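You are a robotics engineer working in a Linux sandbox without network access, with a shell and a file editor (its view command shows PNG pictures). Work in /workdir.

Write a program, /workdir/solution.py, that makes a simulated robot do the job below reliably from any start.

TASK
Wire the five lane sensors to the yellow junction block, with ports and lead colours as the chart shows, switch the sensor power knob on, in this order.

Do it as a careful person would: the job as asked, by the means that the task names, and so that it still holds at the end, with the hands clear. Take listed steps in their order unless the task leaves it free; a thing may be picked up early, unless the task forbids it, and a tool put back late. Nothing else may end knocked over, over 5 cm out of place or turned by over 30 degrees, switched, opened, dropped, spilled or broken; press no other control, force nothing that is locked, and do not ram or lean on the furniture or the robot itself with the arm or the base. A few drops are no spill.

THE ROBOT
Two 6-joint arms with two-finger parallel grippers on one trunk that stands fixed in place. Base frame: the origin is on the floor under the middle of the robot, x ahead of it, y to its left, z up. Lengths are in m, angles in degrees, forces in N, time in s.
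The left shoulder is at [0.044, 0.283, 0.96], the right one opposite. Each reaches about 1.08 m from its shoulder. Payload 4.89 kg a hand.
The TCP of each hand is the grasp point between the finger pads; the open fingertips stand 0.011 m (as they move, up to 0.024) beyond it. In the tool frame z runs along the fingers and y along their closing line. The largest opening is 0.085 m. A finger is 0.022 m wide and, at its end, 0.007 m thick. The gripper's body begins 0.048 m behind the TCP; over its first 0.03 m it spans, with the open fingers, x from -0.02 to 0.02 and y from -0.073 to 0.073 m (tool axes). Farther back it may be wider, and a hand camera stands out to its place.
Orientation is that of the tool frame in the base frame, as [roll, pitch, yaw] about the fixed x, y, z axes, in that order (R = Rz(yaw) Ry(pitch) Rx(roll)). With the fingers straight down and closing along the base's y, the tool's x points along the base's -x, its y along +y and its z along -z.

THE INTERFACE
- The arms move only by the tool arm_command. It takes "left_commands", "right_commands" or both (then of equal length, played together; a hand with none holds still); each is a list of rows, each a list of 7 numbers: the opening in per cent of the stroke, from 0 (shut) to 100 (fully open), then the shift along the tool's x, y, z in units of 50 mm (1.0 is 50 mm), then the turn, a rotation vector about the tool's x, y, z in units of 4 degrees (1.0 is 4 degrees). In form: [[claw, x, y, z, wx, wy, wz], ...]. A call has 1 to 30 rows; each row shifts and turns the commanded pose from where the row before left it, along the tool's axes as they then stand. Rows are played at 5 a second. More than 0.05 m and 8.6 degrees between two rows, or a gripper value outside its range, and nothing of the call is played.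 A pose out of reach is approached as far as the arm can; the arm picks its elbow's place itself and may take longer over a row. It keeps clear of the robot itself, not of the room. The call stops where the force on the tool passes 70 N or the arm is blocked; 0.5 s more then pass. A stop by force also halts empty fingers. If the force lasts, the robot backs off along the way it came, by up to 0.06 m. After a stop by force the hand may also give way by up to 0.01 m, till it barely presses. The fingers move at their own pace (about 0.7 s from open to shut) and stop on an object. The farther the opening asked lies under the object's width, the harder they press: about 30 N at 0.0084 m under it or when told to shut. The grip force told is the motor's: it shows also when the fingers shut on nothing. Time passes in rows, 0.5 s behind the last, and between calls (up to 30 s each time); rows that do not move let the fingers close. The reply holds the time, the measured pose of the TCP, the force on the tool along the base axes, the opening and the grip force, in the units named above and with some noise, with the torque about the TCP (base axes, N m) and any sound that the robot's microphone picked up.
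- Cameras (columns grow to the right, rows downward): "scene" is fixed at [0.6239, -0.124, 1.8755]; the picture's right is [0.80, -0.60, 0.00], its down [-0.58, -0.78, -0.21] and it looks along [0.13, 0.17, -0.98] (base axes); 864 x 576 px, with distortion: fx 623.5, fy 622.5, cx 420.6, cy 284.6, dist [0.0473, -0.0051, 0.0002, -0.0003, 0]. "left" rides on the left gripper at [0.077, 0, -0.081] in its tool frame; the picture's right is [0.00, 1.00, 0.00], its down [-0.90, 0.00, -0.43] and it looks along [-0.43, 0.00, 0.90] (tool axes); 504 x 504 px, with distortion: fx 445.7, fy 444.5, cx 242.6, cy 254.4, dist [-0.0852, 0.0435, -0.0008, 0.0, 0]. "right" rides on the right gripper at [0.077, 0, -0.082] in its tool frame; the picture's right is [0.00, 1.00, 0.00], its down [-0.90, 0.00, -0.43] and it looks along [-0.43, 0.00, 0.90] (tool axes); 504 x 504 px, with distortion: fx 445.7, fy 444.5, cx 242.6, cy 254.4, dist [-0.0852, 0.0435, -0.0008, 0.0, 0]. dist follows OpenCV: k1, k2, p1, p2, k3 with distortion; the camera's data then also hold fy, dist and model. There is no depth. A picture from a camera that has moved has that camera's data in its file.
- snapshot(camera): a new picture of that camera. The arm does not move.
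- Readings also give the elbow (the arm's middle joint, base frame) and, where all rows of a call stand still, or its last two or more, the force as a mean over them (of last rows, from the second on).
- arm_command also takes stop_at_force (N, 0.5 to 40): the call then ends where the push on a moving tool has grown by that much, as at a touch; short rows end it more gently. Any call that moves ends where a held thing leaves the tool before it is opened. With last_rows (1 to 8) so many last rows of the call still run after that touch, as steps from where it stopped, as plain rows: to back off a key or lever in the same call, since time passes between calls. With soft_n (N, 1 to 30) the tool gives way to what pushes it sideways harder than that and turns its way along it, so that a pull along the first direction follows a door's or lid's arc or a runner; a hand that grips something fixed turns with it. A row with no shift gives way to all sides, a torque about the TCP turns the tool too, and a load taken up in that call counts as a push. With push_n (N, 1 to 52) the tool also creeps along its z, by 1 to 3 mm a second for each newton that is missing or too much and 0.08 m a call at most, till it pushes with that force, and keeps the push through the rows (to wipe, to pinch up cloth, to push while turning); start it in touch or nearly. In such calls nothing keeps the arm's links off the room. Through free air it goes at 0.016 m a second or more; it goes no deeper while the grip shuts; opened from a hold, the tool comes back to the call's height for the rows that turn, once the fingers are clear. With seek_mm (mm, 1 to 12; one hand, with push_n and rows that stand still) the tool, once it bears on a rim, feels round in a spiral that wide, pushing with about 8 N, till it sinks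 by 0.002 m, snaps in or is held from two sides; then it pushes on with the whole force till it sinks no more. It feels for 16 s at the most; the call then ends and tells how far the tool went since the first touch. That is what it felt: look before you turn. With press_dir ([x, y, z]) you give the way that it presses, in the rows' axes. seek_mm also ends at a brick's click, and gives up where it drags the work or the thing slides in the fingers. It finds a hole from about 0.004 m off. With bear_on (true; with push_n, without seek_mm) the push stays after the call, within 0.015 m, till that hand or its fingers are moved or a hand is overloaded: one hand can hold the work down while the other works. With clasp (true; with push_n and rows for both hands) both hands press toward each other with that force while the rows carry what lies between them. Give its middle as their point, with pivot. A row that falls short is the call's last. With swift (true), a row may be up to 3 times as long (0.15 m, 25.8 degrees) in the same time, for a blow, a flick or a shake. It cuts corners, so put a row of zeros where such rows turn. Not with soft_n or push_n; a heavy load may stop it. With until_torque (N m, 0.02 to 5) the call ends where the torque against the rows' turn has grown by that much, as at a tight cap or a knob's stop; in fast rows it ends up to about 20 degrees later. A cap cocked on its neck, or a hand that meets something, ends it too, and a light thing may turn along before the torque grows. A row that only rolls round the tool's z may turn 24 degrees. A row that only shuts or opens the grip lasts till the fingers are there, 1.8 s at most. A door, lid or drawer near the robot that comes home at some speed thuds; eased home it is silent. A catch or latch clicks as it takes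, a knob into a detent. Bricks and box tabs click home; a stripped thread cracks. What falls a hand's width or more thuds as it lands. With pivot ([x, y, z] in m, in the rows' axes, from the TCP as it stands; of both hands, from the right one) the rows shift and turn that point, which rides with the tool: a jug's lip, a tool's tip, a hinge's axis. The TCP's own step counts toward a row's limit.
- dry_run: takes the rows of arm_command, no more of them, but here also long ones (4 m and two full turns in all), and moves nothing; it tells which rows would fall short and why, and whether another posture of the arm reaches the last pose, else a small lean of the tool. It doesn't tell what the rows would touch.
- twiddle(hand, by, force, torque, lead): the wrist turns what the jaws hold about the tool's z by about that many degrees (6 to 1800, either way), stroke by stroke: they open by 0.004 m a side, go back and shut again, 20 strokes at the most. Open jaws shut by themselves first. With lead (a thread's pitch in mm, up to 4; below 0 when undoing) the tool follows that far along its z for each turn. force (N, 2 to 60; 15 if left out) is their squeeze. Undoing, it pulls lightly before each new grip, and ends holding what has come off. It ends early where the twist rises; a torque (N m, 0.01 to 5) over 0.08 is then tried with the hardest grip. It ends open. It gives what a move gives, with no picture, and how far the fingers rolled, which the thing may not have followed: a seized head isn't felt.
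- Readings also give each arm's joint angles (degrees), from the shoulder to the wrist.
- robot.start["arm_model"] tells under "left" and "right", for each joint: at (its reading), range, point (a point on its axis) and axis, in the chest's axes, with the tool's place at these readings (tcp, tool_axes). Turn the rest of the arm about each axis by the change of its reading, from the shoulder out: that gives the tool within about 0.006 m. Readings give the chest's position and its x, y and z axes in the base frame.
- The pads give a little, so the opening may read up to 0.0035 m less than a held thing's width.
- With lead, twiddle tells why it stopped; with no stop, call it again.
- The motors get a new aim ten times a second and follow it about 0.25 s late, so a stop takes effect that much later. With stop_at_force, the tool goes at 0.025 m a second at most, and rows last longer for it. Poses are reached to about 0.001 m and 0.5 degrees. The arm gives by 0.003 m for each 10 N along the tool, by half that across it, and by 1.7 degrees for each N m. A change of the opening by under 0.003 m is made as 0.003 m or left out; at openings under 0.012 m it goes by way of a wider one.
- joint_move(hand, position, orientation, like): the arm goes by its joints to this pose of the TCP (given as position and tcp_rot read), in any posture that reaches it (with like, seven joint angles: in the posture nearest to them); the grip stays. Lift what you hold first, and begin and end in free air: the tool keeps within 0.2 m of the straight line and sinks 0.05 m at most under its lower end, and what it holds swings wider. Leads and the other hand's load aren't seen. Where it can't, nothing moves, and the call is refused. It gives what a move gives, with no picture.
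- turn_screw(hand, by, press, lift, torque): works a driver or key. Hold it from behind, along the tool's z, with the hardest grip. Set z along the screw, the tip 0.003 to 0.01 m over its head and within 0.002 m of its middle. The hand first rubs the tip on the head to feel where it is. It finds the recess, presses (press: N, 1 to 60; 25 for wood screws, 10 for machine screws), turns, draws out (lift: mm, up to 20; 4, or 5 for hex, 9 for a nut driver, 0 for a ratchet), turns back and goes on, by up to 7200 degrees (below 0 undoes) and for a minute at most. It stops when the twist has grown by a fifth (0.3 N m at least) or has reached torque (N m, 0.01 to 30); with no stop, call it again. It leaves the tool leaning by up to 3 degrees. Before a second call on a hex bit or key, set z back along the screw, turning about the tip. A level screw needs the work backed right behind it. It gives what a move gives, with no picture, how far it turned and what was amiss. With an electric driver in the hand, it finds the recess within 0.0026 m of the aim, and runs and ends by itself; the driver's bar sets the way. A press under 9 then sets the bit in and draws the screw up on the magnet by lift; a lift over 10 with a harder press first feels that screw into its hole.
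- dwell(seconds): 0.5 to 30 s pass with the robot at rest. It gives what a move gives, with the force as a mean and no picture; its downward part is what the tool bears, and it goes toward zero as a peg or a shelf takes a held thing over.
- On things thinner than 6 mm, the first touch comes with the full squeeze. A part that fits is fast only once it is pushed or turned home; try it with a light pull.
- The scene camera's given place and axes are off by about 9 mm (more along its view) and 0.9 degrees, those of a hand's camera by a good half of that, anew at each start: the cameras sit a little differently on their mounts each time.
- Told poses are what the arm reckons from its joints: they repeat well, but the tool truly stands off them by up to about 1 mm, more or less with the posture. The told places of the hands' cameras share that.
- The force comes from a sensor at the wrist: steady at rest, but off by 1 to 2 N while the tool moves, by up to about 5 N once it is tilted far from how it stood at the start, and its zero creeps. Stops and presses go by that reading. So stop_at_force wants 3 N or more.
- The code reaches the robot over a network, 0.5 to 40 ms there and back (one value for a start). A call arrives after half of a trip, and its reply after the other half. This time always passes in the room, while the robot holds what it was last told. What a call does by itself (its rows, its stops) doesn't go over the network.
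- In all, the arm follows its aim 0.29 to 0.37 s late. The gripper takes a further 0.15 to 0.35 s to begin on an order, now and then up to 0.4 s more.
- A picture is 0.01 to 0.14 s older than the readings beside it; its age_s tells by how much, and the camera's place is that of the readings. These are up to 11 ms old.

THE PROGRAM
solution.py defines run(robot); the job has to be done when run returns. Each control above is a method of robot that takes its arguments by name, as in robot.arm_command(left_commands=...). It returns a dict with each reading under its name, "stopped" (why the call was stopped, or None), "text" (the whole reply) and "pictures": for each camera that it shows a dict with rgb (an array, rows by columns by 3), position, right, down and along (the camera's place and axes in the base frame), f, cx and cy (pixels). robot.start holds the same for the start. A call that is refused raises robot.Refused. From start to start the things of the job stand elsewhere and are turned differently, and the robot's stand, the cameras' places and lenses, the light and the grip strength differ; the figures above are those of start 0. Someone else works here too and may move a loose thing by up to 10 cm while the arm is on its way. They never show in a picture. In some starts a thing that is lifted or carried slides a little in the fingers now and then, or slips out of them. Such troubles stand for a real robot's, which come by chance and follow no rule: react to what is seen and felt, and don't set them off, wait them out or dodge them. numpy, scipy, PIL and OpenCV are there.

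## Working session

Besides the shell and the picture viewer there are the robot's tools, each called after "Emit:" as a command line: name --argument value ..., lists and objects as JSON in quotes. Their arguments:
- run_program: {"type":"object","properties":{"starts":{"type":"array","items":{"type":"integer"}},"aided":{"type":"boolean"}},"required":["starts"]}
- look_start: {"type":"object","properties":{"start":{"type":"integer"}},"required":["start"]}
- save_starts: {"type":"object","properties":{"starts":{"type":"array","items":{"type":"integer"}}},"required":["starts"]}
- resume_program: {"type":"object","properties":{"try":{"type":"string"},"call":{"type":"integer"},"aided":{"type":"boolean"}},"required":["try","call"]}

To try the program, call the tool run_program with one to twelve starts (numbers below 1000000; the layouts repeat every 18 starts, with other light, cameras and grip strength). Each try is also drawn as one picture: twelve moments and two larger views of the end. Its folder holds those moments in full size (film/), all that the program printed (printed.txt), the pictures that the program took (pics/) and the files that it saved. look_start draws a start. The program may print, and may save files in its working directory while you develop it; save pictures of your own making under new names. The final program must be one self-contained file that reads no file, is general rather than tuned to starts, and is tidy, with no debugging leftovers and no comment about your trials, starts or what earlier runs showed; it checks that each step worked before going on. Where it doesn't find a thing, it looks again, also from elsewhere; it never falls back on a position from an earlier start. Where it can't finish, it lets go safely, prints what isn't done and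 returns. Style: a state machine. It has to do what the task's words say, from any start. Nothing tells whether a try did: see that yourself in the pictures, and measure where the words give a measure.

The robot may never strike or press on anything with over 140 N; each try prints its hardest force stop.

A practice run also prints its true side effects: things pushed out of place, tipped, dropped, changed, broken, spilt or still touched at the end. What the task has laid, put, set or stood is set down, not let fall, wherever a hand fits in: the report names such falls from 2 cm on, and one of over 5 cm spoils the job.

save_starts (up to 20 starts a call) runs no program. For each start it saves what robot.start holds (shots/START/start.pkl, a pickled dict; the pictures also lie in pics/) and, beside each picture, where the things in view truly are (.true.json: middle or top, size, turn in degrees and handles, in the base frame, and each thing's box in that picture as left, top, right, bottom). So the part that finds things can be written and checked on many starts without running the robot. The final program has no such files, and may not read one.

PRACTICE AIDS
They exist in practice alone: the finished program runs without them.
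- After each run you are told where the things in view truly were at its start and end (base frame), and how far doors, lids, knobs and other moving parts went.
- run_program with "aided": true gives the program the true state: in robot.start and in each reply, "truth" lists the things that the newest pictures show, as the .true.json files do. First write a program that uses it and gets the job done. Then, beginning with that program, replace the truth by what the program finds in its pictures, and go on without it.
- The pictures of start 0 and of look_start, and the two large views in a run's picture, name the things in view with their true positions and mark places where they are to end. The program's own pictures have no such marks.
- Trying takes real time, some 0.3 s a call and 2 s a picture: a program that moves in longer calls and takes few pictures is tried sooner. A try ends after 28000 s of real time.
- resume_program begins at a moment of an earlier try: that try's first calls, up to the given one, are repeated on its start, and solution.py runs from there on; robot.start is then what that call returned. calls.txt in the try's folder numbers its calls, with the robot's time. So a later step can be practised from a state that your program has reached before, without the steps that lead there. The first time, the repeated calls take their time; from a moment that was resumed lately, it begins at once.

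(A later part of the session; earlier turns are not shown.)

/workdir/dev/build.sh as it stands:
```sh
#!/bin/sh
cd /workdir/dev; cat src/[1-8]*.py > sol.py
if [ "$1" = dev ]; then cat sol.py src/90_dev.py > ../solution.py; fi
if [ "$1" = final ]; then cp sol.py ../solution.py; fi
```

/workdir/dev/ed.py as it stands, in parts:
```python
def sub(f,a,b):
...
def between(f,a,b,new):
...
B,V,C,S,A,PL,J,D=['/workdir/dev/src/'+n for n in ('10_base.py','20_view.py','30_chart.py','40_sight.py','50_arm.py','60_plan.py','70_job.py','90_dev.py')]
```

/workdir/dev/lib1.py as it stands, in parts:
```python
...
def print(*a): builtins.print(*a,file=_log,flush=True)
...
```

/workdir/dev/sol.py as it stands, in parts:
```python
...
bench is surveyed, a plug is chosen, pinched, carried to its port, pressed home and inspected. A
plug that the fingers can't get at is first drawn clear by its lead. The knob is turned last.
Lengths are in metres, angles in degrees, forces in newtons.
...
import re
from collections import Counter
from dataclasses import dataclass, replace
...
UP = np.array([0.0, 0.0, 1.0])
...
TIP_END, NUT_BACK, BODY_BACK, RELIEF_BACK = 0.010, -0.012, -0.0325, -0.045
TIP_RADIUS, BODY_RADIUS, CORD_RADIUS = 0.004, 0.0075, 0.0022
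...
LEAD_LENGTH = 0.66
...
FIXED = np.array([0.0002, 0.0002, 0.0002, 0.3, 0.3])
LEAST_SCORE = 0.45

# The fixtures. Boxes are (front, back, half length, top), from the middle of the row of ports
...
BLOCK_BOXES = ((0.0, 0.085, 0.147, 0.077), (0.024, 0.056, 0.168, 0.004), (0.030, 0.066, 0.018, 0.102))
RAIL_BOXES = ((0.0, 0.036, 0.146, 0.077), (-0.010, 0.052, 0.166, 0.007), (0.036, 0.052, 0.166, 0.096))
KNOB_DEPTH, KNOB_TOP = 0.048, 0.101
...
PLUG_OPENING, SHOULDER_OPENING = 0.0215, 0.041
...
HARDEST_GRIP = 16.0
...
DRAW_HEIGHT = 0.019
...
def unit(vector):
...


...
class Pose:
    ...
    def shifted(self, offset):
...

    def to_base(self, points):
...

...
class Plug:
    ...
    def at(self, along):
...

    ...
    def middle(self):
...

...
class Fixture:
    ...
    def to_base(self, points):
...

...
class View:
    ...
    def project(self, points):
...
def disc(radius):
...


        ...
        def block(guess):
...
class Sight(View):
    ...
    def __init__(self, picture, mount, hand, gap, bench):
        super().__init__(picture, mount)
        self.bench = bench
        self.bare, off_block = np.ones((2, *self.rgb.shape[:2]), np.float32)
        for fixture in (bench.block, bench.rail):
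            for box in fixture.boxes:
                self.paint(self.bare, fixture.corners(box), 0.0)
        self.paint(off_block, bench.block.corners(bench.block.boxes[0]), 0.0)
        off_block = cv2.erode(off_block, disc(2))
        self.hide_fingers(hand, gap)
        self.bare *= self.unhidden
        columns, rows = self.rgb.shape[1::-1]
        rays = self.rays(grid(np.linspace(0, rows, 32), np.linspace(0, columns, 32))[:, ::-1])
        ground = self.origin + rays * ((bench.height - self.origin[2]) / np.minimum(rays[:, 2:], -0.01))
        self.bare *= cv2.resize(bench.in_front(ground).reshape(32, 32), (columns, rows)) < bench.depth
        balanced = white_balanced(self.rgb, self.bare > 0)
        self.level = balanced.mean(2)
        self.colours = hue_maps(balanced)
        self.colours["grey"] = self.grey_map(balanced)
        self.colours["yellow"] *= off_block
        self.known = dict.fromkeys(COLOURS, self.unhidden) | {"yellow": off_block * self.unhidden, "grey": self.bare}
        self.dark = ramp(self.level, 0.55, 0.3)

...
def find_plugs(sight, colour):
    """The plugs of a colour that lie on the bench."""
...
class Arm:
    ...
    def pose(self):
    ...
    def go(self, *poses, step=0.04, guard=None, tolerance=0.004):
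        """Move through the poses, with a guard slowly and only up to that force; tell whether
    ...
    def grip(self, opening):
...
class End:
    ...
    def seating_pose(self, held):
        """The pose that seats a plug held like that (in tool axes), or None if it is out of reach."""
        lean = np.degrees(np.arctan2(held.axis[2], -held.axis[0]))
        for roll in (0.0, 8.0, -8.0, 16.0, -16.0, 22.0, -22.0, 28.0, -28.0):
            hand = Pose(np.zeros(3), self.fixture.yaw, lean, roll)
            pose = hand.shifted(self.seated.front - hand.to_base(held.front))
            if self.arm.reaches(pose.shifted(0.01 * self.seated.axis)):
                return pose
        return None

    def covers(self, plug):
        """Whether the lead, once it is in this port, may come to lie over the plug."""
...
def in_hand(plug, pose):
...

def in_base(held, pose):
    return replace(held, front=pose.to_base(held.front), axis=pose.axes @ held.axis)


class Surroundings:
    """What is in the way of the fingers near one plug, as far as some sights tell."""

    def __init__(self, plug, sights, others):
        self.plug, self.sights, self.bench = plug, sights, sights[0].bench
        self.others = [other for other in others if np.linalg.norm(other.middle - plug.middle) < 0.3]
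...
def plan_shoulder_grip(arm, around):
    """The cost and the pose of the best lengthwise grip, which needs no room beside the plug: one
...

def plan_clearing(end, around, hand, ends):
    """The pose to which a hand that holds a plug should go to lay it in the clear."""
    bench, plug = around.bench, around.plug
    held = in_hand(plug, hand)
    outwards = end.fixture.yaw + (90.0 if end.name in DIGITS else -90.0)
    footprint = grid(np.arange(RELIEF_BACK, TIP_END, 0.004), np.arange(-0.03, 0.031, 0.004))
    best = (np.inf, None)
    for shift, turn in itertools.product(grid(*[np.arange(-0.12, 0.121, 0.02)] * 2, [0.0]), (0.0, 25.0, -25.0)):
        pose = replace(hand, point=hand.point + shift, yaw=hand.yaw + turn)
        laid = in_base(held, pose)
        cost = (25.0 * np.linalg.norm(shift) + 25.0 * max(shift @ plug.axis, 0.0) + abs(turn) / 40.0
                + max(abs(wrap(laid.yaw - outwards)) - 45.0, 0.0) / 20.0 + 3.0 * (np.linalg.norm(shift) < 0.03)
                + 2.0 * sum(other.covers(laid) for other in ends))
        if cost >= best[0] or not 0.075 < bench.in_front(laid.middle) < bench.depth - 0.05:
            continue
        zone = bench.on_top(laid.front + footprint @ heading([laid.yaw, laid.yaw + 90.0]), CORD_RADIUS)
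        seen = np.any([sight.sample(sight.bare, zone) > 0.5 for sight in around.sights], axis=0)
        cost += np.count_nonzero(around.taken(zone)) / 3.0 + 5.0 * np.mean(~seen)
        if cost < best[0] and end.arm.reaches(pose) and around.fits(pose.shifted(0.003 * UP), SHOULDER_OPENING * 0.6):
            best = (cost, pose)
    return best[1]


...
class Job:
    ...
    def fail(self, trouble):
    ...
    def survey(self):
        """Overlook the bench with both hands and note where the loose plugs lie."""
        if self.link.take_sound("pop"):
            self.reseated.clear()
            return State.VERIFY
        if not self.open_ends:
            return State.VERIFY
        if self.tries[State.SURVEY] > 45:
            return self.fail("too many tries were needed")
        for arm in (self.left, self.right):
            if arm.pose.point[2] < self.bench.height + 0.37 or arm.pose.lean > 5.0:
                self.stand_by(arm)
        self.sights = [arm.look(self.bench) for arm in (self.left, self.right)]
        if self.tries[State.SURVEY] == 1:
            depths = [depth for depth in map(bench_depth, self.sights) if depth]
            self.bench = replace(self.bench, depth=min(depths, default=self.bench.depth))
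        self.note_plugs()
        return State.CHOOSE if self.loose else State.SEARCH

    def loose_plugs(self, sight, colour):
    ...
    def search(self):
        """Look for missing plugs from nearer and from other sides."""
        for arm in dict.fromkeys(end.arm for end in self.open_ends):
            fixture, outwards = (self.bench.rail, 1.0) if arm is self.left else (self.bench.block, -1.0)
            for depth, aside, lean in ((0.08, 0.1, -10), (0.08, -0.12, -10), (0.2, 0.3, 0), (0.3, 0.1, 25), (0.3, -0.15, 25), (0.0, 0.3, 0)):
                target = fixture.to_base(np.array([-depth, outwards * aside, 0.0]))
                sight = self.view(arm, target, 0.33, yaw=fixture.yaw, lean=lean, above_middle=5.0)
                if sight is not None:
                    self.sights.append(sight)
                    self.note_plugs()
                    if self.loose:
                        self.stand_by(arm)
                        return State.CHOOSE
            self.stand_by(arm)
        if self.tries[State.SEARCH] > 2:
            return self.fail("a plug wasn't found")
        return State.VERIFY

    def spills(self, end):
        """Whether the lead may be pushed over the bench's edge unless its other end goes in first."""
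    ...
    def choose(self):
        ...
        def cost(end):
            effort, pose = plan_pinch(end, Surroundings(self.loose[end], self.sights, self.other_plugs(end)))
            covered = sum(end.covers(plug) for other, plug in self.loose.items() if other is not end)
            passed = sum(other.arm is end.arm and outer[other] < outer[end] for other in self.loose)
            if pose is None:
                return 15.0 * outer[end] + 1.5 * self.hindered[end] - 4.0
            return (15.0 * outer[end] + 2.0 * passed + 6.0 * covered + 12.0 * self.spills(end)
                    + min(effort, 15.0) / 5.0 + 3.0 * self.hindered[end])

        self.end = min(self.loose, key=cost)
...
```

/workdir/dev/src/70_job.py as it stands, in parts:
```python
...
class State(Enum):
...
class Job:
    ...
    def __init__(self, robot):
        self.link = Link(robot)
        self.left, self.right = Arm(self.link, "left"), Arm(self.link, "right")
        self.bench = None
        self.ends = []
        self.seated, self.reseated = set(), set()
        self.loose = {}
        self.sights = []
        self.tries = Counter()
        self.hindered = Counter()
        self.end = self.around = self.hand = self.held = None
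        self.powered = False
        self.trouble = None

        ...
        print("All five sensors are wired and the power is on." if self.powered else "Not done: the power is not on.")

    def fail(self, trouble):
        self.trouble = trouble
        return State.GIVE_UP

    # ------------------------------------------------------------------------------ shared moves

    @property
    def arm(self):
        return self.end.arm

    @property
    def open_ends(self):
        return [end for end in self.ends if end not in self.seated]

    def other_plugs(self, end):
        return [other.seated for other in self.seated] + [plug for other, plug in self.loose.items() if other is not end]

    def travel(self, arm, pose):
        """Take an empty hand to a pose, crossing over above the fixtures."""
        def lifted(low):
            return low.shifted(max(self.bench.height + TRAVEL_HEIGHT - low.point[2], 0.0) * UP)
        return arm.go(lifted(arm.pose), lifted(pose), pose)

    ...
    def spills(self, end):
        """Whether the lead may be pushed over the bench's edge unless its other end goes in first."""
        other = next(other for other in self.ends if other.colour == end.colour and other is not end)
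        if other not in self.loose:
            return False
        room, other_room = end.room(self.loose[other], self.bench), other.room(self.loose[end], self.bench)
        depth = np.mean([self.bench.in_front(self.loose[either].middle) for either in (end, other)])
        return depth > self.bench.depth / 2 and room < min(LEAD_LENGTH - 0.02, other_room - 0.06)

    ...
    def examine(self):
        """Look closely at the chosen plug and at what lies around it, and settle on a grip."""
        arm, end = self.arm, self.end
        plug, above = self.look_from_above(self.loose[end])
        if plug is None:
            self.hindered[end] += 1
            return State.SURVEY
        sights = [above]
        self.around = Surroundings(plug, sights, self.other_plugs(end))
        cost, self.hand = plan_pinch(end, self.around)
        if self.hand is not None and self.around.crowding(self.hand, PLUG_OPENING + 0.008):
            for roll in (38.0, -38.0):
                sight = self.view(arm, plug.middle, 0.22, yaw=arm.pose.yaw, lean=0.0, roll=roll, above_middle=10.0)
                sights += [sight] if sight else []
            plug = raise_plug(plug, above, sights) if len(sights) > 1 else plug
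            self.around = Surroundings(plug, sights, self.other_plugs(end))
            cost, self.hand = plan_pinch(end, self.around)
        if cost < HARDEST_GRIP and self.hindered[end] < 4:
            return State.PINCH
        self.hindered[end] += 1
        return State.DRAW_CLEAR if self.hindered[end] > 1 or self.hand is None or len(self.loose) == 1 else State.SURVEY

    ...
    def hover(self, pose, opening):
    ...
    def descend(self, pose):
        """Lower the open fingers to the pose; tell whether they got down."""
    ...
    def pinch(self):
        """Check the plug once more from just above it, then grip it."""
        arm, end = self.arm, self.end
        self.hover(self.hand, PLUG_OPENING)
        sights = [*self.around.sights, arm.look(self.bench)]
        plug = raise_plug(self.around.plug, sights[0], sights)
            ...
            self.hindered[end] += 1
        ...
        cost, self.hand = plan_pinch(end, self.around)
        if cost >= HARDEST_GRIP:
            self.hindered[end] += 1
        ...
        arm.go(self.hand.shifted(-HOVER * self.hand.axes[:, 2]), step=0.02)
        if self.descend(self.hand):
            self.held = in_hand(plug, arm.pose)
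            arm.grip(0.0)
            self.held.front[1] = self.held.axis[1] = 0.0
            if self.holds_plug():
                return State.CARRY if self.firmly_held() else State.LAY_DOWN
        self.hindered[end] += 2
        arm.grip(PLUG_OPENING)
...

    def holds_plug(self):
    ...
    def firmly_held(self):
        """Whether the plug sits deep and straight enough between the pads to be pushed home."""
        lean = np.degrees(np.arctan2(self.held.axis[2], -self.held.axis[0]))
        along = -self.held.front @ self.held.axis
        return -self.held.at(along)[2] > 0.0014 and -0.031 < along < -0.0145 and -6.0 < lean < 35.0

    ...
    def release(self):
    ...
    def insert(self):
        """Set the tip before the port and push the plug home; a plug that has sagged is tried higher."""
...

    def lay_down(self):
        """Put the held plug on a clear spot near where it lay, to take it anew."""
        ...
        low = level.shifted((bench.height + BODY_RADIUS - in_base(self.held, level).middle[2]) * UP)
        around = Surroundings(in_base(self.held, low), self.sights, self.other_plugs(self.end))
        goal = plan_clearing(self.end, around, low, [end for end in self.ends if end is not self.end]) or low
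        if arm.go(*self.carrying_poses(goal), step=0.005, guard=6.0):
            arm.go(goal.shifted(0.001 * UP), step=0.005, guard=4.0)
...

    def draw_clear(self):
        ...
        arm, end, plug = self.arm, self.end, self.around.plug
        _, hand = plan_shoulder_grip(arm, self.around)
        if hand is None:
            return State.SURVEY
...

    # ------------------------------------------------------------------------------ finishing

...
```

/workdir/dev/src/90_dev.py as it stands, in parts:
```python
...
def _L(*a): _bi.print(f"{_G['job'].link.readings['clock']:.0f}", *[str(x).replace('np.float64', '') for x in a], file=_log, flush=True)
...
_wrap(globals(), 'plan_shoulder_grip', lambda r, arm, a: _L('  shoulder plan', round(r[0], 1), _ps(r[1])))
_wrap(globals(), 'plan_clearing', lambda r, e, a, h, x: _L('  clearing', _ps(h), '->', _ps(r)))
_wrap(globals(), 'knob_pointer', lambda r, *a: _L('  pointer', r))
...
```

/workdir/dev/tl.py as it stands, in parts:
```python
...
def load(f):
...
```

View /workdir/dev/o.png

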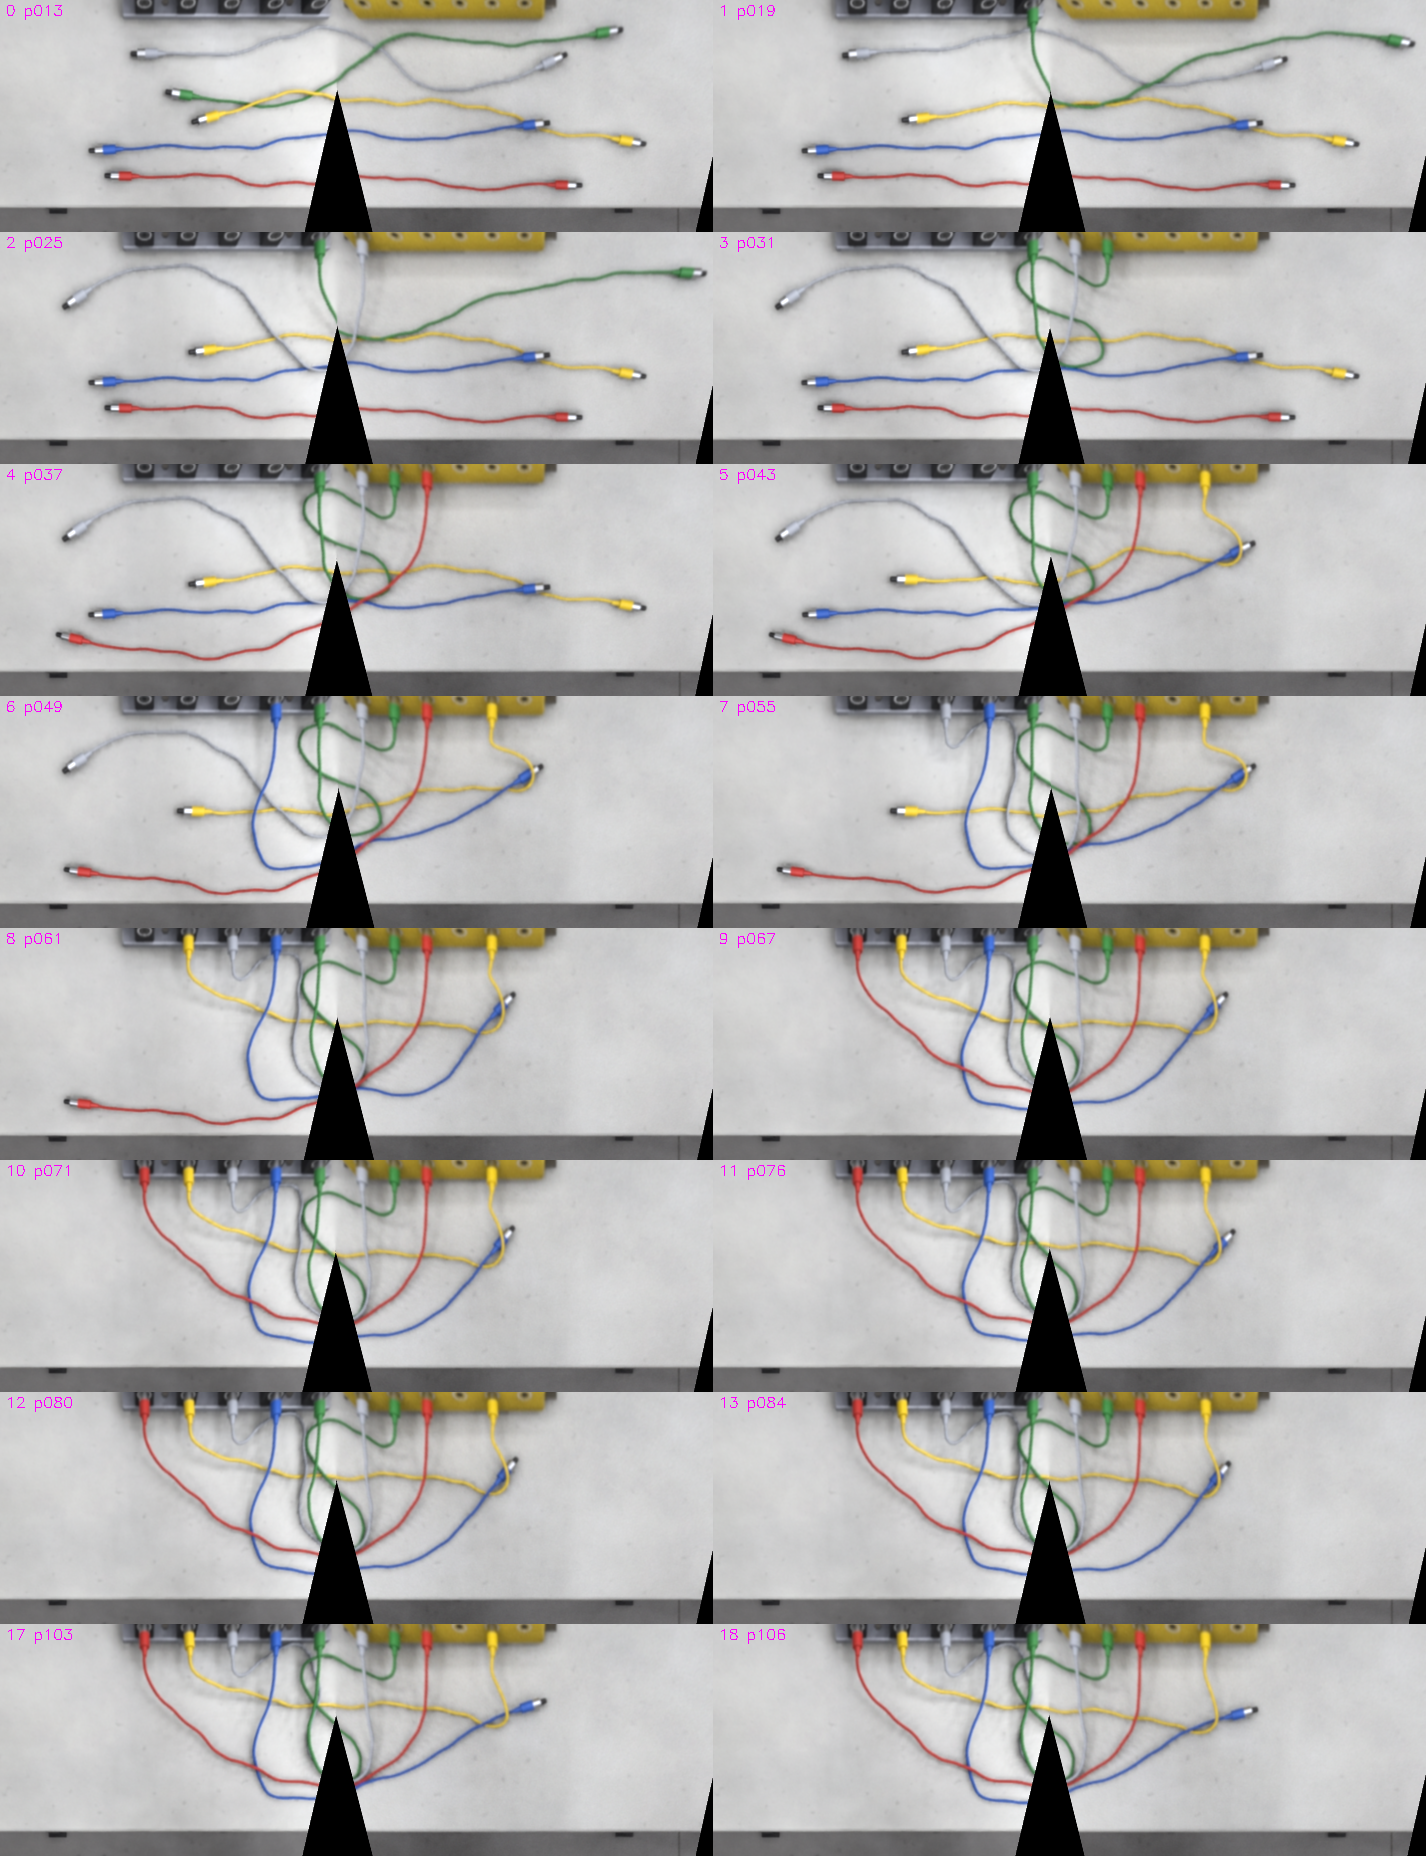

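```bash
cd /workdir && cat dev/ed.py && cat > dev/e1.py <<'E'
import sys; sys.path.insert(0,'dev')
from ed import *
sub(B,"RAIL_BOXES = ((0.0, 0.036, 0.146, 0.077), (-0.010, 0.052, 0.166, 0.007), (0.036, 0.052, 0.166, 0.096))",
      "RAIL_BOXES = ((0.0, 0.036, 0.146, 0.077), (0.0, 0.052, 0.164, 0.013), (0.036, 0.052, 0.166, 0.096))")
sub(B,"is first drawn clear by its lead.","is first drawn clear by its shoulders.")
sub(B,"""plug that the fingers can't get at is first drawn clear by its shoulders. The knob is turned last.""","""plug that the fingers can't get beside is first taken lengthwise and drawn clear. The knob is turned last.""")
sub(B,"from collections import Counter","from collections import Counter, defaultdict")
sub(S,"        self.bare *= self.unhidden\n","        self.bare = cv2.erode(self.bare, disc(1)) * self.unhidden\n")
sub(PL,'''def in_base(held, pose):
    return replace(held, front=pose.to_base(held.front), axis=pose.axes @ held.axis)
''','''def in_base(held, pose):
    return replace(held, front=pose.to_base(held.front), axis=pose.axes @ held.axis)


def grip_of(held):
    """Where along a held plug the pads are, how far they reach past its axis, and how they lean."""
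    along = -held.front @ held.axis
    return along, -held.at(along)[2], np.degrees(np.arctan2(held.axis[2], -held.axis[0]))
''')
sub(PL,'''        lean = np.degrees(np.arctan2(held.axis[2], -held.axis[0]))
        for roll''','''        _, _, lean = grip_of(held)
        for roll''')
sub(PL,'''def plan_clearing(end, around, hand, ends):
    """The pose to which a hand that holds a plug should go to lay it in the clear."""
''','''def plan_clearing(end, around, hand, waiting, anchor, dead_ends):
    """The pose to which a hand that holds a plug should go to lay it in the clear: not where the
    waiting ends' leads will lie, within its lead's length of the anchor, and not the way of a dead end."""
''')
sub(PL,'''                + 2.0 * sum(other.covers(laid) for other in ends))
''','''                + 2.0 * sum(other.covers(laid) for other in waiting)
                + 200.0 * max(np.linalg.norm(laid.at(RELIEF_BACK) - anchor) - LEAD_LENGTH + 0.06, 0.0)
                + 8.0 * sum(max(unit(shift) @ way, 0.0) ** 2 for way in dead_ends))
''')
sub(J,"""        self.hindered = Counter()
""","""        self.hindered = Counter()
        self.dead_ends = defaultdict(list)
""")
sub(J,'''    def other_plugs(self, end):''','''    @property
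    def hardest_grip(self):
        """The greatest cost of a pinch that is worth trying; it grows while drawing clear fails."""
        return HARDEST_GRIP * (1 + len(self.dead_ends[self.end]))

    def far_end(self, end):
        return next(other for other in self.ends if other.colour == end.colour and other is not end)

    def other_plugs(self, end):''')
sub(J,"        other = next(other for other in self.ends if other.colour == end.colour and other is not end)\n        if other not","        other = self.far_end(end)\n        if other not")
sub(J,"if cost < HARDEST_GRIP and","if cost < self.hardest_grip and")
sub(J,"if cost >= HARDEST_GRIP:","if cost >= self.hardest_grip:")
sub(J,'''        if self.descend(self.hand):
            self.held = in_hand(plug, arm.pose)
            arm.grip(0.0)
            self.held.front[1] = self.held.axis[1] = 0.0
            if self.holds_plug():
                return State.CARRY if self.firmly_held() else State.LAY_DOWN
''','''        down = self.descend(self.hand)
        held = in_hand(plug, arm.pose)
        if down or grip_of(held)[1] > 0.001:
            arm.grip(0.0)
            if self.holds_plug():
                held.front[1] = held.axis[1] = 0.0
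                self.held = held
                return State.CARRY if self.firmly_held() else State.LAY_DOWN
''')
sub(J,'''        lean = np.degrees(np.arctan2(self.held.axis[2], -self.held.axis[0]))
        along = -self.held.front @ self.held.axis
        return -self.held.at(along)[2] > 0.0014 and''','''        along, depth, lean = grip_of(self.held)
        return depth > 0.0014 and''')
sub(J,'''        around = Surroundings(in_base(self.held, low), self.sights, self.other_plugs(self.end))
        goal = plan_clearing(self.end, around, low, [end for end in self.ends if end is not self.end]) or low
''','''        goal = self.clear_spot(in_base(self.held, low), low) or low
''')
sub(J,'''    def lay_down(self):''','''    def clear_spot(self, plug, hand):
        end, far_end = self.end, self.far_end(self.end)
        anchor = (far_end.seated if far_end in self.seated else plug).at(RELIEF_BACK)
        around = Surroundings(plug, self.sights, self.other_plugs(end))
        waiting = [other for other in self.ends if other is not end]
        return plan_clearing(end, around, hand, waiting, anchor, self.dead_ends[end])

    def lay_down(self):''')
between(J,'''        _, hand = plan_shoulder_grip(arm, self.around)
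''','''    # ------------------------------------------------------------------------------ finishing''','''        self.hindered[end] = min(self.hindered[end], 2)
        self.dead_ends[end].append(np.zeros(3))
        _, hand = plan_shoulder_grip(arm, self.around)
        if hand is None:
            return State.SURVEY
        self.hover(hand, SHOULDER_OPENING)
        self.descend(hand)
        if np.linalg.norm(arm.pose.point - hand.point) < 0.006:
            for squeeze in (0.005, 0.009):
                arm.grip(-BODY_BACK - squeeze)
            hand = arm.pose
            goal = self.clear_spot(plug, hand)
            if goal and abs(arm.gap + BODY_BACK) < 0.003:
                self.dead_ends[end][-1] = unit(goal.point - hand.point)
                goal = goal.shifted((self.bench.height + BODY_RADIUS - plug.middle[2]) * UP)
                lift = DRAW_HEIGHT * UP
                if arm.go(hand.shifted(lift), goal.shifted(lift), goal.shifted(0.002 * UP), step=0.005, guard=5.0):
                    self.hindered[end] = 0
                    self.dead_ends[end].pop()
        return self.release()

''')
sub(D,"lambda r, e, a, h, x: _L('  clearing'","lambda r, e, a, h, *x: _L('  clearing'")
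E
python dev/e1.py && sh dev/build.sh && sed -n '/def draw_clear/,/def verify/p' dev/src/70_job.py
```

```text
def sub(f,a,b):
    s=open(f).read(); assert s.count(a)==1,(f,a,s.count(a)); open(f,'w').write(s.replace(a,b))
def between(f,a,b,new):
    s=open(f).read(); i=s.index(a); j=s.index(b,i); open(f,'w').write(s[:i]+new+s[j:])
B,V,C,S,A,PL,J,D=['/workdir/dev/src/'+n for n in ('10_base.py','20_view.py','30_chart.py','40_sight.py','50_arm.py','60_plan.py','70_job.py','90_dev.py')]
    def draw_clear(self):
        """Take a plug that the fingers can't get beside by its shoulders, and draw it to a clear spot."""
        arm, end, plug = self.arm, self.end, self.around.plug
        self.hindered[end] = min(self.hindered[end], 2)
        self.dead_ends[end].append(np.zeros(3))
        _, hand = plan_shoulder_grip(arm, self.around)
        if hand is None:
            return State.SURVEY
        self.hover(hand, SHOULDER_OPENING)
        self.descend(hand)
        if np.linalg.norm(arm.pose.point - hand.point) < 0.006:
            for squeeze in (0.005, 0.009):
                arm.grip(-BODY_BACK - squeeze)
            hand = arm.pose
            goal = self.clear_spot(plug, hand)
            if goal and abs(arm.gap + BODY_BACK) < 0.003:
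                self.dead_ends[end][-1] = unit(goal.point - hand.point)
                goal = goal.shifted((self.bench.height + BODY_RADIUS - plug.middle[2]) * UP)
                lift = DRAW_HEIGHT * UP
                if arm.go(hand.shifted(lift), goal.shifted(lift), goal.shifted(0.002 * UP), step=0.005, guard=5.0):
                    self.hindered[end] = 0
                    self.dead_ends[end].pop()
        return self.release()

    # ------------------------------------------------------------------------------ finishing

    def verify(self):
```

```bash
cd /workdir && cat > dev/e2.py <<'E'
import sys; sys.path.insert(0,'dev')
from ed import *
sub(J,'''            if pose is None:
                return 15.0 * outer[end] + 1.5 * self.hindered[end] - 4.0
            return (15.0 * outer[end] + 2.0 * passed + 6.0 * covered + 12.0 * self.spills(end)
                    + min(effort, 15.0) / 5.0 + 3.0 * self.hindered[end])
''','''            setbacks = self.hindered[end] + len(self.dead_ends[end])
            if pose is None:
                return 15.0 * outer[end] + 1.5 * setbacks - 4.0
            return (15.0 * outer[end] + 2.0 * passed + 6.0 * covered + 12.0 * self.spills(end)
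                    + min(effort, 15.0) / 5.0 + 3.0 * setbacks)
''')
E
python dev/e2.py; sh dev/build.sh; cat > dev/t23.py <<'E'
import sys
from tl import *
# grey detections vs truth over survey/examine pictures
for run in sys.argv[1:]:
    n=miss=ph=0
    for f in sorted(glob.glob(f'runs/{run}/p*_survey_left.pkl')+glob.glob(f'runs/{run}/p*_examine_left.pkl')):
        d=load(f); s=d['s']
        T=[np.array(t['centre']) for t in (d['truth'] or []) if t['name']=='grey plug']
        P=find_plugs(s,'grey')
        out=[]
        for p in P:
            e=min(((p.at(-0.0175)-t)*1000 for t in T),key=np.linalg.norm) if T else np.ones(3)*99
            if np.linalg.norm(e)>25: 
                if not any(np.linalg.norm(np.cross(t-s.origin,unit(p.middle-s.origin)))<0.02 for t in T): ph+=1; print(f,'phantom',p.middle.round(3),round(p.score,2))
            elif p.middle[0]>0.84: print(f[5:],p.at(-0.0175).round(4),round(p.yaw),round(p.score,2),e.round(1))
        for t in T:
            px=s.project(t)
            if t[2]<0.76 and t[1]>d['B'].block.middle[1]+0.2 and 'survey' in f and not any(np.linalg.norm(p.middle-t)<0.02 for p in P): miss+=1; print(f,'miss',t)
        n+=1
    print(run,n,'miss',miss,'phantom',ph)
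E
PYTHONPATH=dev:$PYTHONPATH python dev/t23.py 014_start37 014_start45 014_start40 014_start36 2>&1 | awk 'NR<22 || /miss|phantom/'
```

```text
014_start37/p014_survey_left.pkl [0.8636 0.5609 0.7476] 75 0.78 [1.6 0.9 0.6]
014_start37/p017_survey_left.pkl [0.8579 0.4844 0.7476] 88 0.8 [ 1.9  1.4 -0.4]
014_start37/p023_survey_left.pkl [0.8793 0.6086 0.7476] 87 0.77 [ 2.3  1.6 -0.4]
014_start37/p029_survey_left.pkl [0.9305 0.6168 0.7476] 55 0.74 [ 2.5  1.8 -0.4]
014_start37/p035_survey_left.pkl [0.8647 0.5046 0.7476] -99 0.78 [ -0.3 -11.4   0.6]
runs/014_start37/p035_survey_left.pkl phantom [0.763 0.157 0.748] 0.56
014_start37/p041_survey_left.pkl [0.8644 0.5173 0.7476] 83 0.76 [-0.6  1.3  0.6]
014_start37/p043_examine_left.pkl [0.8636 0.516  0.7476] 84 0.89 [-1.4 -0.   0.6]
014_start37/p045_survey_left.pkl [0.8644 0.5054 0.7476] -98 0.79 [ -0.6 -10.6   0.6]
014_start37/p051_survey_left.pkl [0.8646 0.5053 0.7476] -99 0.81 [ -0.4 -10.7   0.6]
runs/014_start37/p051_survey_left.pkl phantom [0.754 0.162 0.748] 0.46
014_start37/p057_survey_left.pkl [0.8647 0.5054 0.7476] -99 0.79 [ -0.3 -10.6   0.6]
014_start37/p063_survey_left.pkl [0.8645 0.5046 0.7476] -99 0.78 [ -0.5 -11.4   0.6]
runs/014_start37/p063_survey_left.pkl phantom [0.734 0.163 0.748] 0.51
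014_start37/p069_survey_left.pkl [0.8646 0.5047 0.7476] -99 0.78 [ -0.4 -11.3   0.6]
runs/014_start37/p069_survey_left.pkl phantom [0.736 0.163 0.748] 0.57
014_start37/p071_examine_left.pkl [0.8645 0.5159 0.7476] 81 0.86 [-0.5 -0.1  0.6]
014_start37/p073_survey_left.pkl [0.8642 0.5042 0.7476] -97 0.78 [ -0.8 -11.8   0.6]
runs/014_start37/p073_survey_left.pkl phantom [0.74  0.162 0.748] 0.52
014_start37/p079_survey_left.pkl [0.8634 0.5044 0.7476] -95 0.77 [  0.4 -10.6  -0.4]
runs/014_start37/p079_survey_left.pkl phantom [0.763 0.159 0.748] 0.51
runs/014_start37/p079_survey_left.pkl phantom [0.737 0.163 0.748] 0.48
runs/014_start37/p087_examine_left.pkl phantom [0.862 0.454 0.748] 0.52
runs/014_start37/p091_survey_left.pkl phantom [0.74  0.163 0.748] 0.47
runs/014_start37/p100_survey_left.pkl phantom [0.781 0.156 0.748] 0.48
014_start37 40 miss 0 phantom 10
runs/014_start45/p061_survey_left.pkl phantom [0.849 0.174 0.747] 0.55
014_start45 24 miss 0 phantom 1
runs/014_start40/p028_survey_left.pkl phantom [0.699 0.253 0.746] 0.5
runs/014_start40/p052_survey_left.pkl phantom [0.846 0.374 0.746] 0.57
runs/014_start40/p058_survey_left.pkl phantom [0.848 0.374 0.746] 0.54
runs/014_start40/p070_survey_left.pkl phantom [0.848 0.374 0.746] 0.55
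014_start40 16 miss 0 phantom 4
runs/014_start36/p056_survey_left.pkl phantom [0.849 0.275 0.747] 0.55
runs/014_start36/p062_survey_left.pkl phantom [0.85  0.273 0.747] 0.49
runs/014_start36/p068_survey_left.pkl phantom [0.85  0.275 0.747] 0.52
runs/014_start36/p074_survey_left.pkl phantom [0.85  0.275 0.747] 0.52
014_start36 18 miss 0 phantom 4
```

```bash
cd /workdir && cat > dev/e3.py <<'E'
import sys; sys.path.insert(0,'dev')
from ed import *
sub(B,"LEAST_SCORE = 0.45\n","LEAST_SCORE, SURE_SCORE = 0.45, 0.62\n")
sub(J,"        return State.CHOOSE if self.loose else State.SEARCH\n","        return State.CHOOSE if self.sure_of_a_plug() else State.SEARCH\n\n    def sure_of_a_plug(self):\n        return any(plug.score > SURE_SCORE for plug in self.loose.values())\n")
sub(J,"                    if self.loose:\n","                    if self.sure_of_a_plug():\n")
sub(J,'''        if self.tries[State.SEARCH] > 2:
            return self.fail("a plug wasn't found")
        return State.VERIFY
''','''        if self.loose:
            return State.CHOOSE
        self.vain_searches += 1
        return State.VERIFY if self.vain_searches < 3 else self.fail("a plug wasn't found")
''')
sub(J,"        self.dead_ends = defaultdict(list)\n","        self.dead_ends = defaultdict(list)\n        self.vain_searches = 0\n")
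sub(J,"setbacks = self.hindered[end] + len(self.dead_ends[end])\n","setbacks = self.hindered[end] + len(self.dead_ends[end]) + 2.0 * (self.loose[end].score < SURE_SCORE)\n")
E
python dev/e3.py; sh dev/build.sh dev; grep -n "SURVEY" runs/014_start45/log.txt | sed -n 9,11p; grep -n -B1 -A2 "SURVEY  call 239" runs/014_start45/log.txt | cut -c1-100; sed -n 236,243p runs/014_start45/calls.txt | cut -c1-150;  grep -n -B2 -A2 "SURVEY  call 13[0-9]" runs/014_start37/log.txt runs/014_start43/log.txt| cut -c1-100; sed -n 133,138p runs/014_start37/calls.txt | cut -c1-150
```

```text
229:475 == SURVEY  call 215
256:530 == SURVEY  call 239
276:561 == SURVEY  call 254
255-530   out red 1 -1.1
256:530 == SURVEY  call 239
257-534     pic p067_survey_left
258-534     pic p068_survey_right
236 526.2 s arm_command
237 528.1 s arm_command
238 530.1 s arm_command
239 530.2 s snapshot
240 534.0 s arm_command
241 534.0 s snapshot
242 534.2 s snapshot
243 538.1 s arm_command
runs/014_start37/log.txt-150-297     pic p040_inspect_left
runs/014_start37/log.txt-151-297   out blue 4 -1.9
runs/014_start37/log.txt:152:297 == SURVEY  call 135
runs/014_start37/log.txt-153-301     pic p041_survey_left
runs/014_start37/log.txt-154-301     pic p042_survey_right
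--
runs/014_start43/log.txt-141-274     pic p039_inspect_right
runs/014_start43/log.txt-142-274   out red C -1.3
runs/014_start43/log.txt:143:274 == SURVEY  call 130
runs/014_start43/log.txt-144-278     pic p040_survey_left
runs/014_start43/log.txt-145-278     pic p041_survey_right
133 294.5 s arm_command
134 296.6 s arm_command
135 296.6 s snapshot
136 300.7 s arm_command
137 300.7 s snapshot
138 300.9 s snapshot
```

```bash
cd /workdir && echo "014_start45 67" > dev/resume.txt
```

```text
(no output)
```

Emit:
resume_program --try "014_start45" --call 239 --aided true

```text
start 45: the program ran to its end; ended at 758 s after 123 calls; force stops 0; side effects: none; picture: runs/015_start45/film.png
truly, at the start (base frame, m): yellow lead middle [0.725, -0.122, 0.744]; yellow plug middle [0.711, 0.214, 0.748], turned 10.0 degrees; yellow plug middle [0.674, -0.459, 0.747], turned 162.0 degrees; red lead middle [0.611, -0.004, 0.743]; red plug middle [0.618, 0.351, 0.747], turned 2.0 degrees; red plug middle [0.604, -0.358, 0.747], turned 1.0 degrees; blue lead middle [0.677, 0.034, 0.743]; blue plug middle [0.66, 0.376, 0.747], turned 13.0 degrees; blue plug middle [0.699, -0.307, 0.752], turned 112.0 degrees; green lead middle [0.798, -0.081, 0.744]; green plug middle [0.748, 0.255, 0.747], turned -9.0 degrees; green plug middle [0.847, -0.423, 0.747], turned -172.0 degrees; grey lead middle [0.807, -0.018, 0.743]; grey plug middle [0.812, 0.31, 0.747], turned 43.0 degrees; grey plug middle [0.801, -0.336, 0.747], turned -156.0 degrees; sensor power knob middle [0.918, -0.175, 0.829], turned to 0.0 degrees (shut 0.0, open 90.0)
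truly, at the end (base frame, m): yellow lead middle [0.784, -0.038, 0.754]; yellow plug middle [0.853, 0.249, 0.78], turned -84.0 degrees; yellow plug middle [0.853, -0.248, 0.78], turned 65.0 degrees; red lead middle [0.711, 0.065, 0.755]; red plug middle [0.853, 0.315, 0.78], turned -90.0 degrees; red plug middle [0.853, -0.151, 0.78], turned 95.0 degrees; blue lead middle [0.711, -0.063, 0.755]; blue plug middle [0.853, 0.12, 0.78], turned 83.0 degrees; blue plug middle [0.853, -0.295, 0.78], turned -75.0 degrees; green lead middle [0.763, 0.009, 0.754]; green plug middle [0.853, 0.055, 0.78], turned -87.0 degrees; green plug middle [0.853, -0.103, 0.78], turned -92.0 degrees; grey lead middle [0.762, 0.037, 0.754]; grey plug middle [0.853, 0.185, 0.78], turned -83.0 degrees; grey plug middle [0.853, -0.055, 0.78], turned -95.0 degrees; sensor power knob middle [0.918, -0.175, 0.829], turned to 90.0 degrees (shut 0.0, open 90.0)
truly, parts that move: sensor power knob turns from 0 (shut) to 90 (open) degrees: 0 at the start, 0 to 90 on the way, 90 at the end
All five sensors are wired and the power is on.
```

```bash
cd /workdir && python dev/seq.py 015; grep -v "pic p\|option" runs/015_start45/log.txt | cut -c1-200 | head -70; echo "014_start43 40" > dev/resume.txt
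```

```text
015_start45 758 END cpu 15 |  SEARCH F:.DRAW(g31.9)!g SEARCH F:p!g!d F:p!g!d(g3.1) F:.DRAW!g!d(g24.5) F:pci VERIFY K K
531 == SURVEY  call 0
535   loose depth 0.298 ['F:blu [ 765 -250] y-42 s0.46']  []
535 == SEARCH  call 3
538   loose depth 0.298 ['F:blu [ 770 -256] y-42 s0.76']  []
542 == CHOOSE  call 6
542 == EXAMINE blue F h0 call 6
546   above <blue [ 774.1 -259.3  747.4] y-42 p0 s0.82> err [-0.9 -0.3 -0.6]
546   pinch plan F 112.3 ([ 774.5 -258.9  745.1] y-42 l0 r14) along -17.5 depth 2.4 y -0.0 lean 0 crowd 109
549   raised <blue [ 774.  -259.3  747.4] y-42 p0 s0.81> err [-1.  -0.3 -0.6]
549   pinch plan F 19.6 ([ 768.9 -254.8  742.4] y-42 l8 r0) along -24.3 depth 4.9 y 0.0 lean 8 crowd 19
549 == DRAW_CLEAR blue F h1 call 10
549   shoulder plan 21.9 ([ 774.8 -260.3  748.9] y48 l6 r-0)
559   descend True [0.1 0.1 0.3] [0.5, -0.1, -0.1]
562     grip 0.0235 gap 0.0319 f 26.0 [-0.8, -0.2, 2.8]
562   clearing ([ 774.8 -260.   750.1] y48 l6 r-0) -> ([ 734.8 -300.   750.1] y48 l6 r-0)
565     ! right   ([ 762.4 -272.5  768. ] y48 l6 r-0) F [-0.6, 0.2, 0.6] gap 0.0211 None stopped in row 8 (right hand): the held thing left the tool; the commanded pose is now the measured one
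565     go failed right ([ 762.4 -272.5  768. ] y48 l6 r-0) -> ([ 734.8 -300.   752.2] y48 l6 r-0) {'step': 0.005, 'guard': 5.0}
568 == SURVEY  call 18
572   loose depth 0.298 ['F:blu [ 756 -255] y-45 s0.52']  []
572 == SEARCH  call 21
575   loose depth 0.298 ['F:blu [ 758 -258] y-44 s0.79']  []
578 == CHOOSE  call 24
578 == EXAMINE blue F h1 call 24
582   above <blue [ 762.  -261.9  747.4] y-44 p0 s0.85> err [-1.   0.1 -0.6]
582   pinch plan F 103.4 ([ 762.5 -262.4  742.5] y-44 l8 r0) along -16.8 depth 4.9 y -0.0 lean 8 crowd 103
586   raised <blue [ 762.  -262.1  747.4] y-45 p-0 s0.82> err [-1.  -0.1 -0.6]
586   pinch plan F 10.0 ([ 760.4 -260.5  742.5] y-45 l8 r0) along -19.8 depth 4.9 y -0.0 lean 8 crowd 10
586 == PINCH blue F h1 call 28
590   raised <blue [ 762.1 -262.2  747.4] y-45 p-0 s0.85> err [-0.9 -0.2 -0.6]
590   pinch plan F 6.9 ([ 763.1 -263.2  742.6] y-45 l16 r0) along -16.1 depth 4.6 y 0.0 lean 16 crowd 6
595     ! right   ([ 762.3 -262.3  746.6] y-45 l16 r0) F [0.9, 0.9, 1.8] gap 0.0217 None stopped in row 3 (right hand): the force on the tool changed by as much as was asked; the commanded pose now l
595     go failed right ([ 762.3 -262.3  746.6] y-45 l16 r0) -> ([ 763.1 -263.2  742.6] y-45 l16 r0) {'step': 0.003, 'guard': 4.0}
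595   descend False [-0.8  0.8  4. ] [0.9, 0.9, 1.8]
599 == SURVEY  call 35
602   loose depth 0.298 ['F:blu [ 759 -253] y-40 s0.65']  []
602 == CHOOSE  call 38
602 == EXAMINE blue F h3 call 38
606   above <blue [ 764.5 -258.   747.4] y-40 p0 s0.89> err [-0.5  0.  -0.6]
606   pinch plan F 89.2 ([ 764.2 -258.4  743.9] y-40 l0 r-8) along -17.5 depth 3.6 y 0.0 lean 0 crowd 87
610   raised <blue [ 764.3 -258.   747.4] y-40 p-0 s0.86> err [-0.7  0.  -0.6]
610   pinch plan F 8.4 ([ 758.6 -253.2  745. ] y-40 l-0 r0) along -25.0 depth 2.4 y 0.0 lean -0 crowd 6
610 == PINCH blue F h3 call 42
614   raised <blue [ 764.4 -258.1  747.4] y-40 p-0 s0.88> err [-0.6 -0.1 -0.6]
614   pinch plan F 7.1 ([ 764.8 -258.4  743.8] y-40 l8 r0) along -17.0 depth 3.5 y 0.0 lean 8 crowd 6
620     ! right   ([ 766.1 -257.8  746.1] y-40 l8 r0) F [0.1, -0.2, 2.2] gap 0.0211 None stopped in row 3 (right hand): the force on the tool changed by as much as was asked; the commanded pose now l
620     go failed right ([ 766.1 -257.8  746.1] y-40 l8 r0) -> ([ 764.8 -258.4  743.8] y-40 l8 r0) {'step': 0.003, 'guard': 4.0}
620   descend False [1.3 0.6 2.2] [0.1, -0.2, 2.2]
622     grip 0.0 gap 0.0031 f 26.7 [-2.9, -1.7, 18.2]
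628 == SURVEY  call 51
631   loose depth 0.298 ['F:blu [ 766 -247] y-29 s0.68']  []
631 == CHOOSE  call 54
631 == EXAMINE blue F h5 call 54
635   above <blue [ 770.6 -250.1  747.4] y-29 p0 s0.90> err [-0.4 -1.1 -0.6]
635   pinch plan F 106.5 ([ 763.7 -247.   745.1] y-29 l0 r-14) along -25.0 depth 2.4 y -0.0 lean 0 crowd 103
639   raised <blue [ 770.4 -250.1  747.4] y-29 p-0 s0.90> err [-0.6 -1.1 -0.6]
639   pinch plan F 5.5 ([ 763.5 -247.   745.1] y-29 l-0 r-14) along -25.0 depth 2.4 y 0.0 lean -0 crowd 2
639 == DRAW_CLEAR blue F h6 call 58
639   shoulder plan 8.9 ([ 771.2 -251.1  748.8] y61 l18 r0)
648     ! right   ([ 771.6 -251.3  750.9] y61 l18 r0) F [-0.1, -0.5, 1.1] gap 0.0415 None stopped in row 3 (right hand): the force on the tool changed by as much as was asked; the commanded pose now l
648     go failed right ([ 771.6 -251.3  750.9] y61 l18 r0) -> ([ 771.2 -251.1  748.8] y61 l18 r0) {'step': 0.003, 'guard': 4.0}
648   descend False [ 0.3 -0.1  2.1] [-0.1, -0.5, 1.1]
652     grip 0.0235 gap 0.0245 f 1.4 [0.8, -1.4, 1.9]
652   clearing ([ 771.1 -251.6  751.6] y61 l18 r-0) -> ([ 791.1 -291.6  751.6] y61 l18 r-0)
656 == SURVEY  call 65
660   loose depth 0.298 ['F:blu [ 760 -241] y-30 s0.70']  []
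660 == CHOOSE  call 68
660 == EXAMINE blue F h2 call 68
664   above <blue [ 764.3 -243.9  747.4] y-30 p0 s0.90> err [-0.7 -0.9 -0.6]
664   pinch plan F 104.5 ([ 757.6 -240.7  745.1] y-30 l0 r-14) along -25.0 depth 2.4 y -0.0 lean 0 crowd 101
668   raised <blue [ 764.2 -243.9  747.4] y-30 p-0 s0.90> err [-0.8 -0.9 -0.6]
```

Emit:
resume_program --try "014_start43" --call 130 --aided true

```text
start 43: the program ran to its end; ended at 614 s after 172 calls; force stops 0; side effects: none; picture: runs/016_start43/film.png
truly, at the start (base frame, m): yellow lead middle [0.651, -0.063, 0.743]; yellow plug middle [0.64, 0.279, 0.747], turned 51.0 degrees; yellow plug middle [0.676, -0.404, 0.747], turned 5.0 degrees; red lead middle [0.756, 0.115, 0.744]; red plug middle [0.705, 0.466, 0.747], turned 16.0 degrees; red plug middle [0.832, -0.229, 0.748], turned -137.0 degrees; blue lead middle [0.708, 0.032, 0.743]; blue plug middle [0.708, 0.371, 0.747], turned 76.0 degrees; blue plug middle [0.762, -0.303, 0.747], turned 35.0 degrees; green lead middle [0.816, 0.008, 0.743]; green plug middle [0.816, 0.363, 0.747], turned 170.0 degrees; green plug middle [0.818, -0.346, 0.747], turned 171.0 degrees; grey lead middle [0.779, -0.028, 0.743]; grey plug middle [0.779, 0.314, 0.747], turned 174.0 degrees; grey plug middle [0.785, -0.37, 0.747], turned 168.0 degrees; sensor power knob middle [0.918, -0.125, 0.829], turned to 0.0 degrees (shut 0.0, open 90.0)
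truly, at the end (base frame, m): yellow lead middle [0.728, 0.049, 0.757]; yellow plug middle [0.853, 0.3, 0.78], turned -96.0 degrees; yellow plug middle [0.853, -0.197, 0.78], turned 103.0 degrees; red lead middle [0.757, 0.168, 0.756]; red plug middle [0.852, 0.365, 0.78], turned 91.0 degrees; red plug middle [0.853, -0.101, 0.78], turned 88.0 degrees; blue lead middle [0.723, -0.001, 0.752]; blue plug middle [0.853, 0.17, 0.78], turned -79.0 degrees; blue plug middle [0.852, -0.245, 0.78], turned -128.0 degrees; green lead middle [0.763, 0.089, 0.758]; green plug middle [0.853, 0.105, 0.78], turned -91.0 degrees; green plug middle [0.853, -0.053, 0.78], turned -101.0 degrees; grey lead middle [0.762, 0.057, 0.753]; grey plug middle [0.853, 0.235, 0.78], turned 95.0 degrees; grey plug middle [0.853, -0.005, 0.78], turned -102.0 degrees; sensor power knob middle [0.918, -0.125, 0.829], turned to 90.0 degrees (shut 0.0, open 90.0)
truly, parts that move: sensor power knob turns from 0 (shut) to 90 (open) degrees: 0 at the start, 0 to 90 on the way, 90 at the end
All five sensors are wired and the power is on.
```

```bash
cd /workdir && python dev/seq.py 016; grep -v "pic p\|option" runs/016_start43/log.txt | cut -c1-200 | sed -n 5,30p; echo "014_start37 41" > dev/resume.txt
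```

```text
016_start43 614 END cpu 11 |  4:p!g!dci E:pci 3:pci 2:pci F:pci 1:pci VERIFY K K
285   above <blue [707.7 370.5 747.2] y86 p0 s0.91> err [ 0.7 -1.5 -0.8]
285   pinch plan 4 101.2 ([708.2 370.5 743.6] y86 l0 r-8) along -17.5 depth 3.6 y 0.0 lean 0 crowd 99
288   raised <blue [708.1 370.7 747.2] y86 p-0 s0.90> err [ 1.1 -1.3 -0.8]
288   pinch plan 4 0.4 ([708.1 371.4 742.3] y86 l8 r0) along -16.8 depth 4.9 y -0.0 lean 8 crowd 0
288 == PINCH blue 4 h0 call 7
292   raised <blue [708.  370.7 747.2] y86 p-0 s0.91> err [ 1.  -1.3 -0.8]
292   pinch plan 4 0.4 ([708.  371.4 742.3] y86 l8 r0) along -16.8 depth 4.9 y -0.0 lean 8 crowd 0
297     ! left   ([708.2 370.8 745.2] y86 l8 r-0) F [-1.0, -2.0, 1.1] gap 0.0213 None stopped in row 3 (left hand): the force on the tool changed by as much as was asked; the commanded pose now li
297     go failed left ([708.2 370.8 745.2] y86 l8 r-0) -> ([708.  371.4 742.3] y86 l8 r0) {'step': 0.003, 'guard': 4.0}
297   descend False [ 0.2 -0.6  2.9] [-1.0, -2.0, 1.1]
299     grip 0.0 gap 0.0148 f 37.5 [0.7, -1.6, 3.2]
299 == CARRY blue 4 h0 call 13
314   hold gap 0.0148 along -17.4 depth 2.0 y 0.0 lean 8 err [ 0.1 -0.2  0.1] [90]
314 == INSERT blue 4 h0 call 17
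320     ! left 8.0  ([845.1 169.4 777.6] y-0 l8 r0) F [-3.7, -1.7, 0.3] gap 0.0148 None 
322     ! left 21.0  ([853.3 169.1 777.8] y-0 l8 r0) F [-10.1, -1.4, 1.4] gap 0.0148 snap 
323     ! left 2.0  ([853.3 169.1 777.6] y-0 l8 r0) F [-4.1, -2.1, 0.0] gap 0.0148 None 
327 == INSPECT blue 4 h0 call 23
329   out blue 4 -0.6
329 == SURVEY  call 25
333   loose depth 0.298 ['1:red [725 495] y78 s0.86', '2:yel [636 271] y76 s0.86', 'E:yel [ 674 -399] y-87 s0.86', 'F:blu [ 762 -309] y-78 s0.83', '3:gre [790 360] y104 s0.77']  []
333 == CHOOSE  call 28
333 == EXAMINE yellow E h0 call 28
338   above <yellow [ 674.5 -403.6  747.2] y-87 p0 s0.91> err [-0.5  0.4 -0.8]
338   pinch plan E 0.0 ([ 674.4 -401.3  742.2] y-87 l8 r0) along -19.8 depth 4.9 y 0.0 lean 8 crowd 0
338 == PINCH yellow E h0 call 30
```

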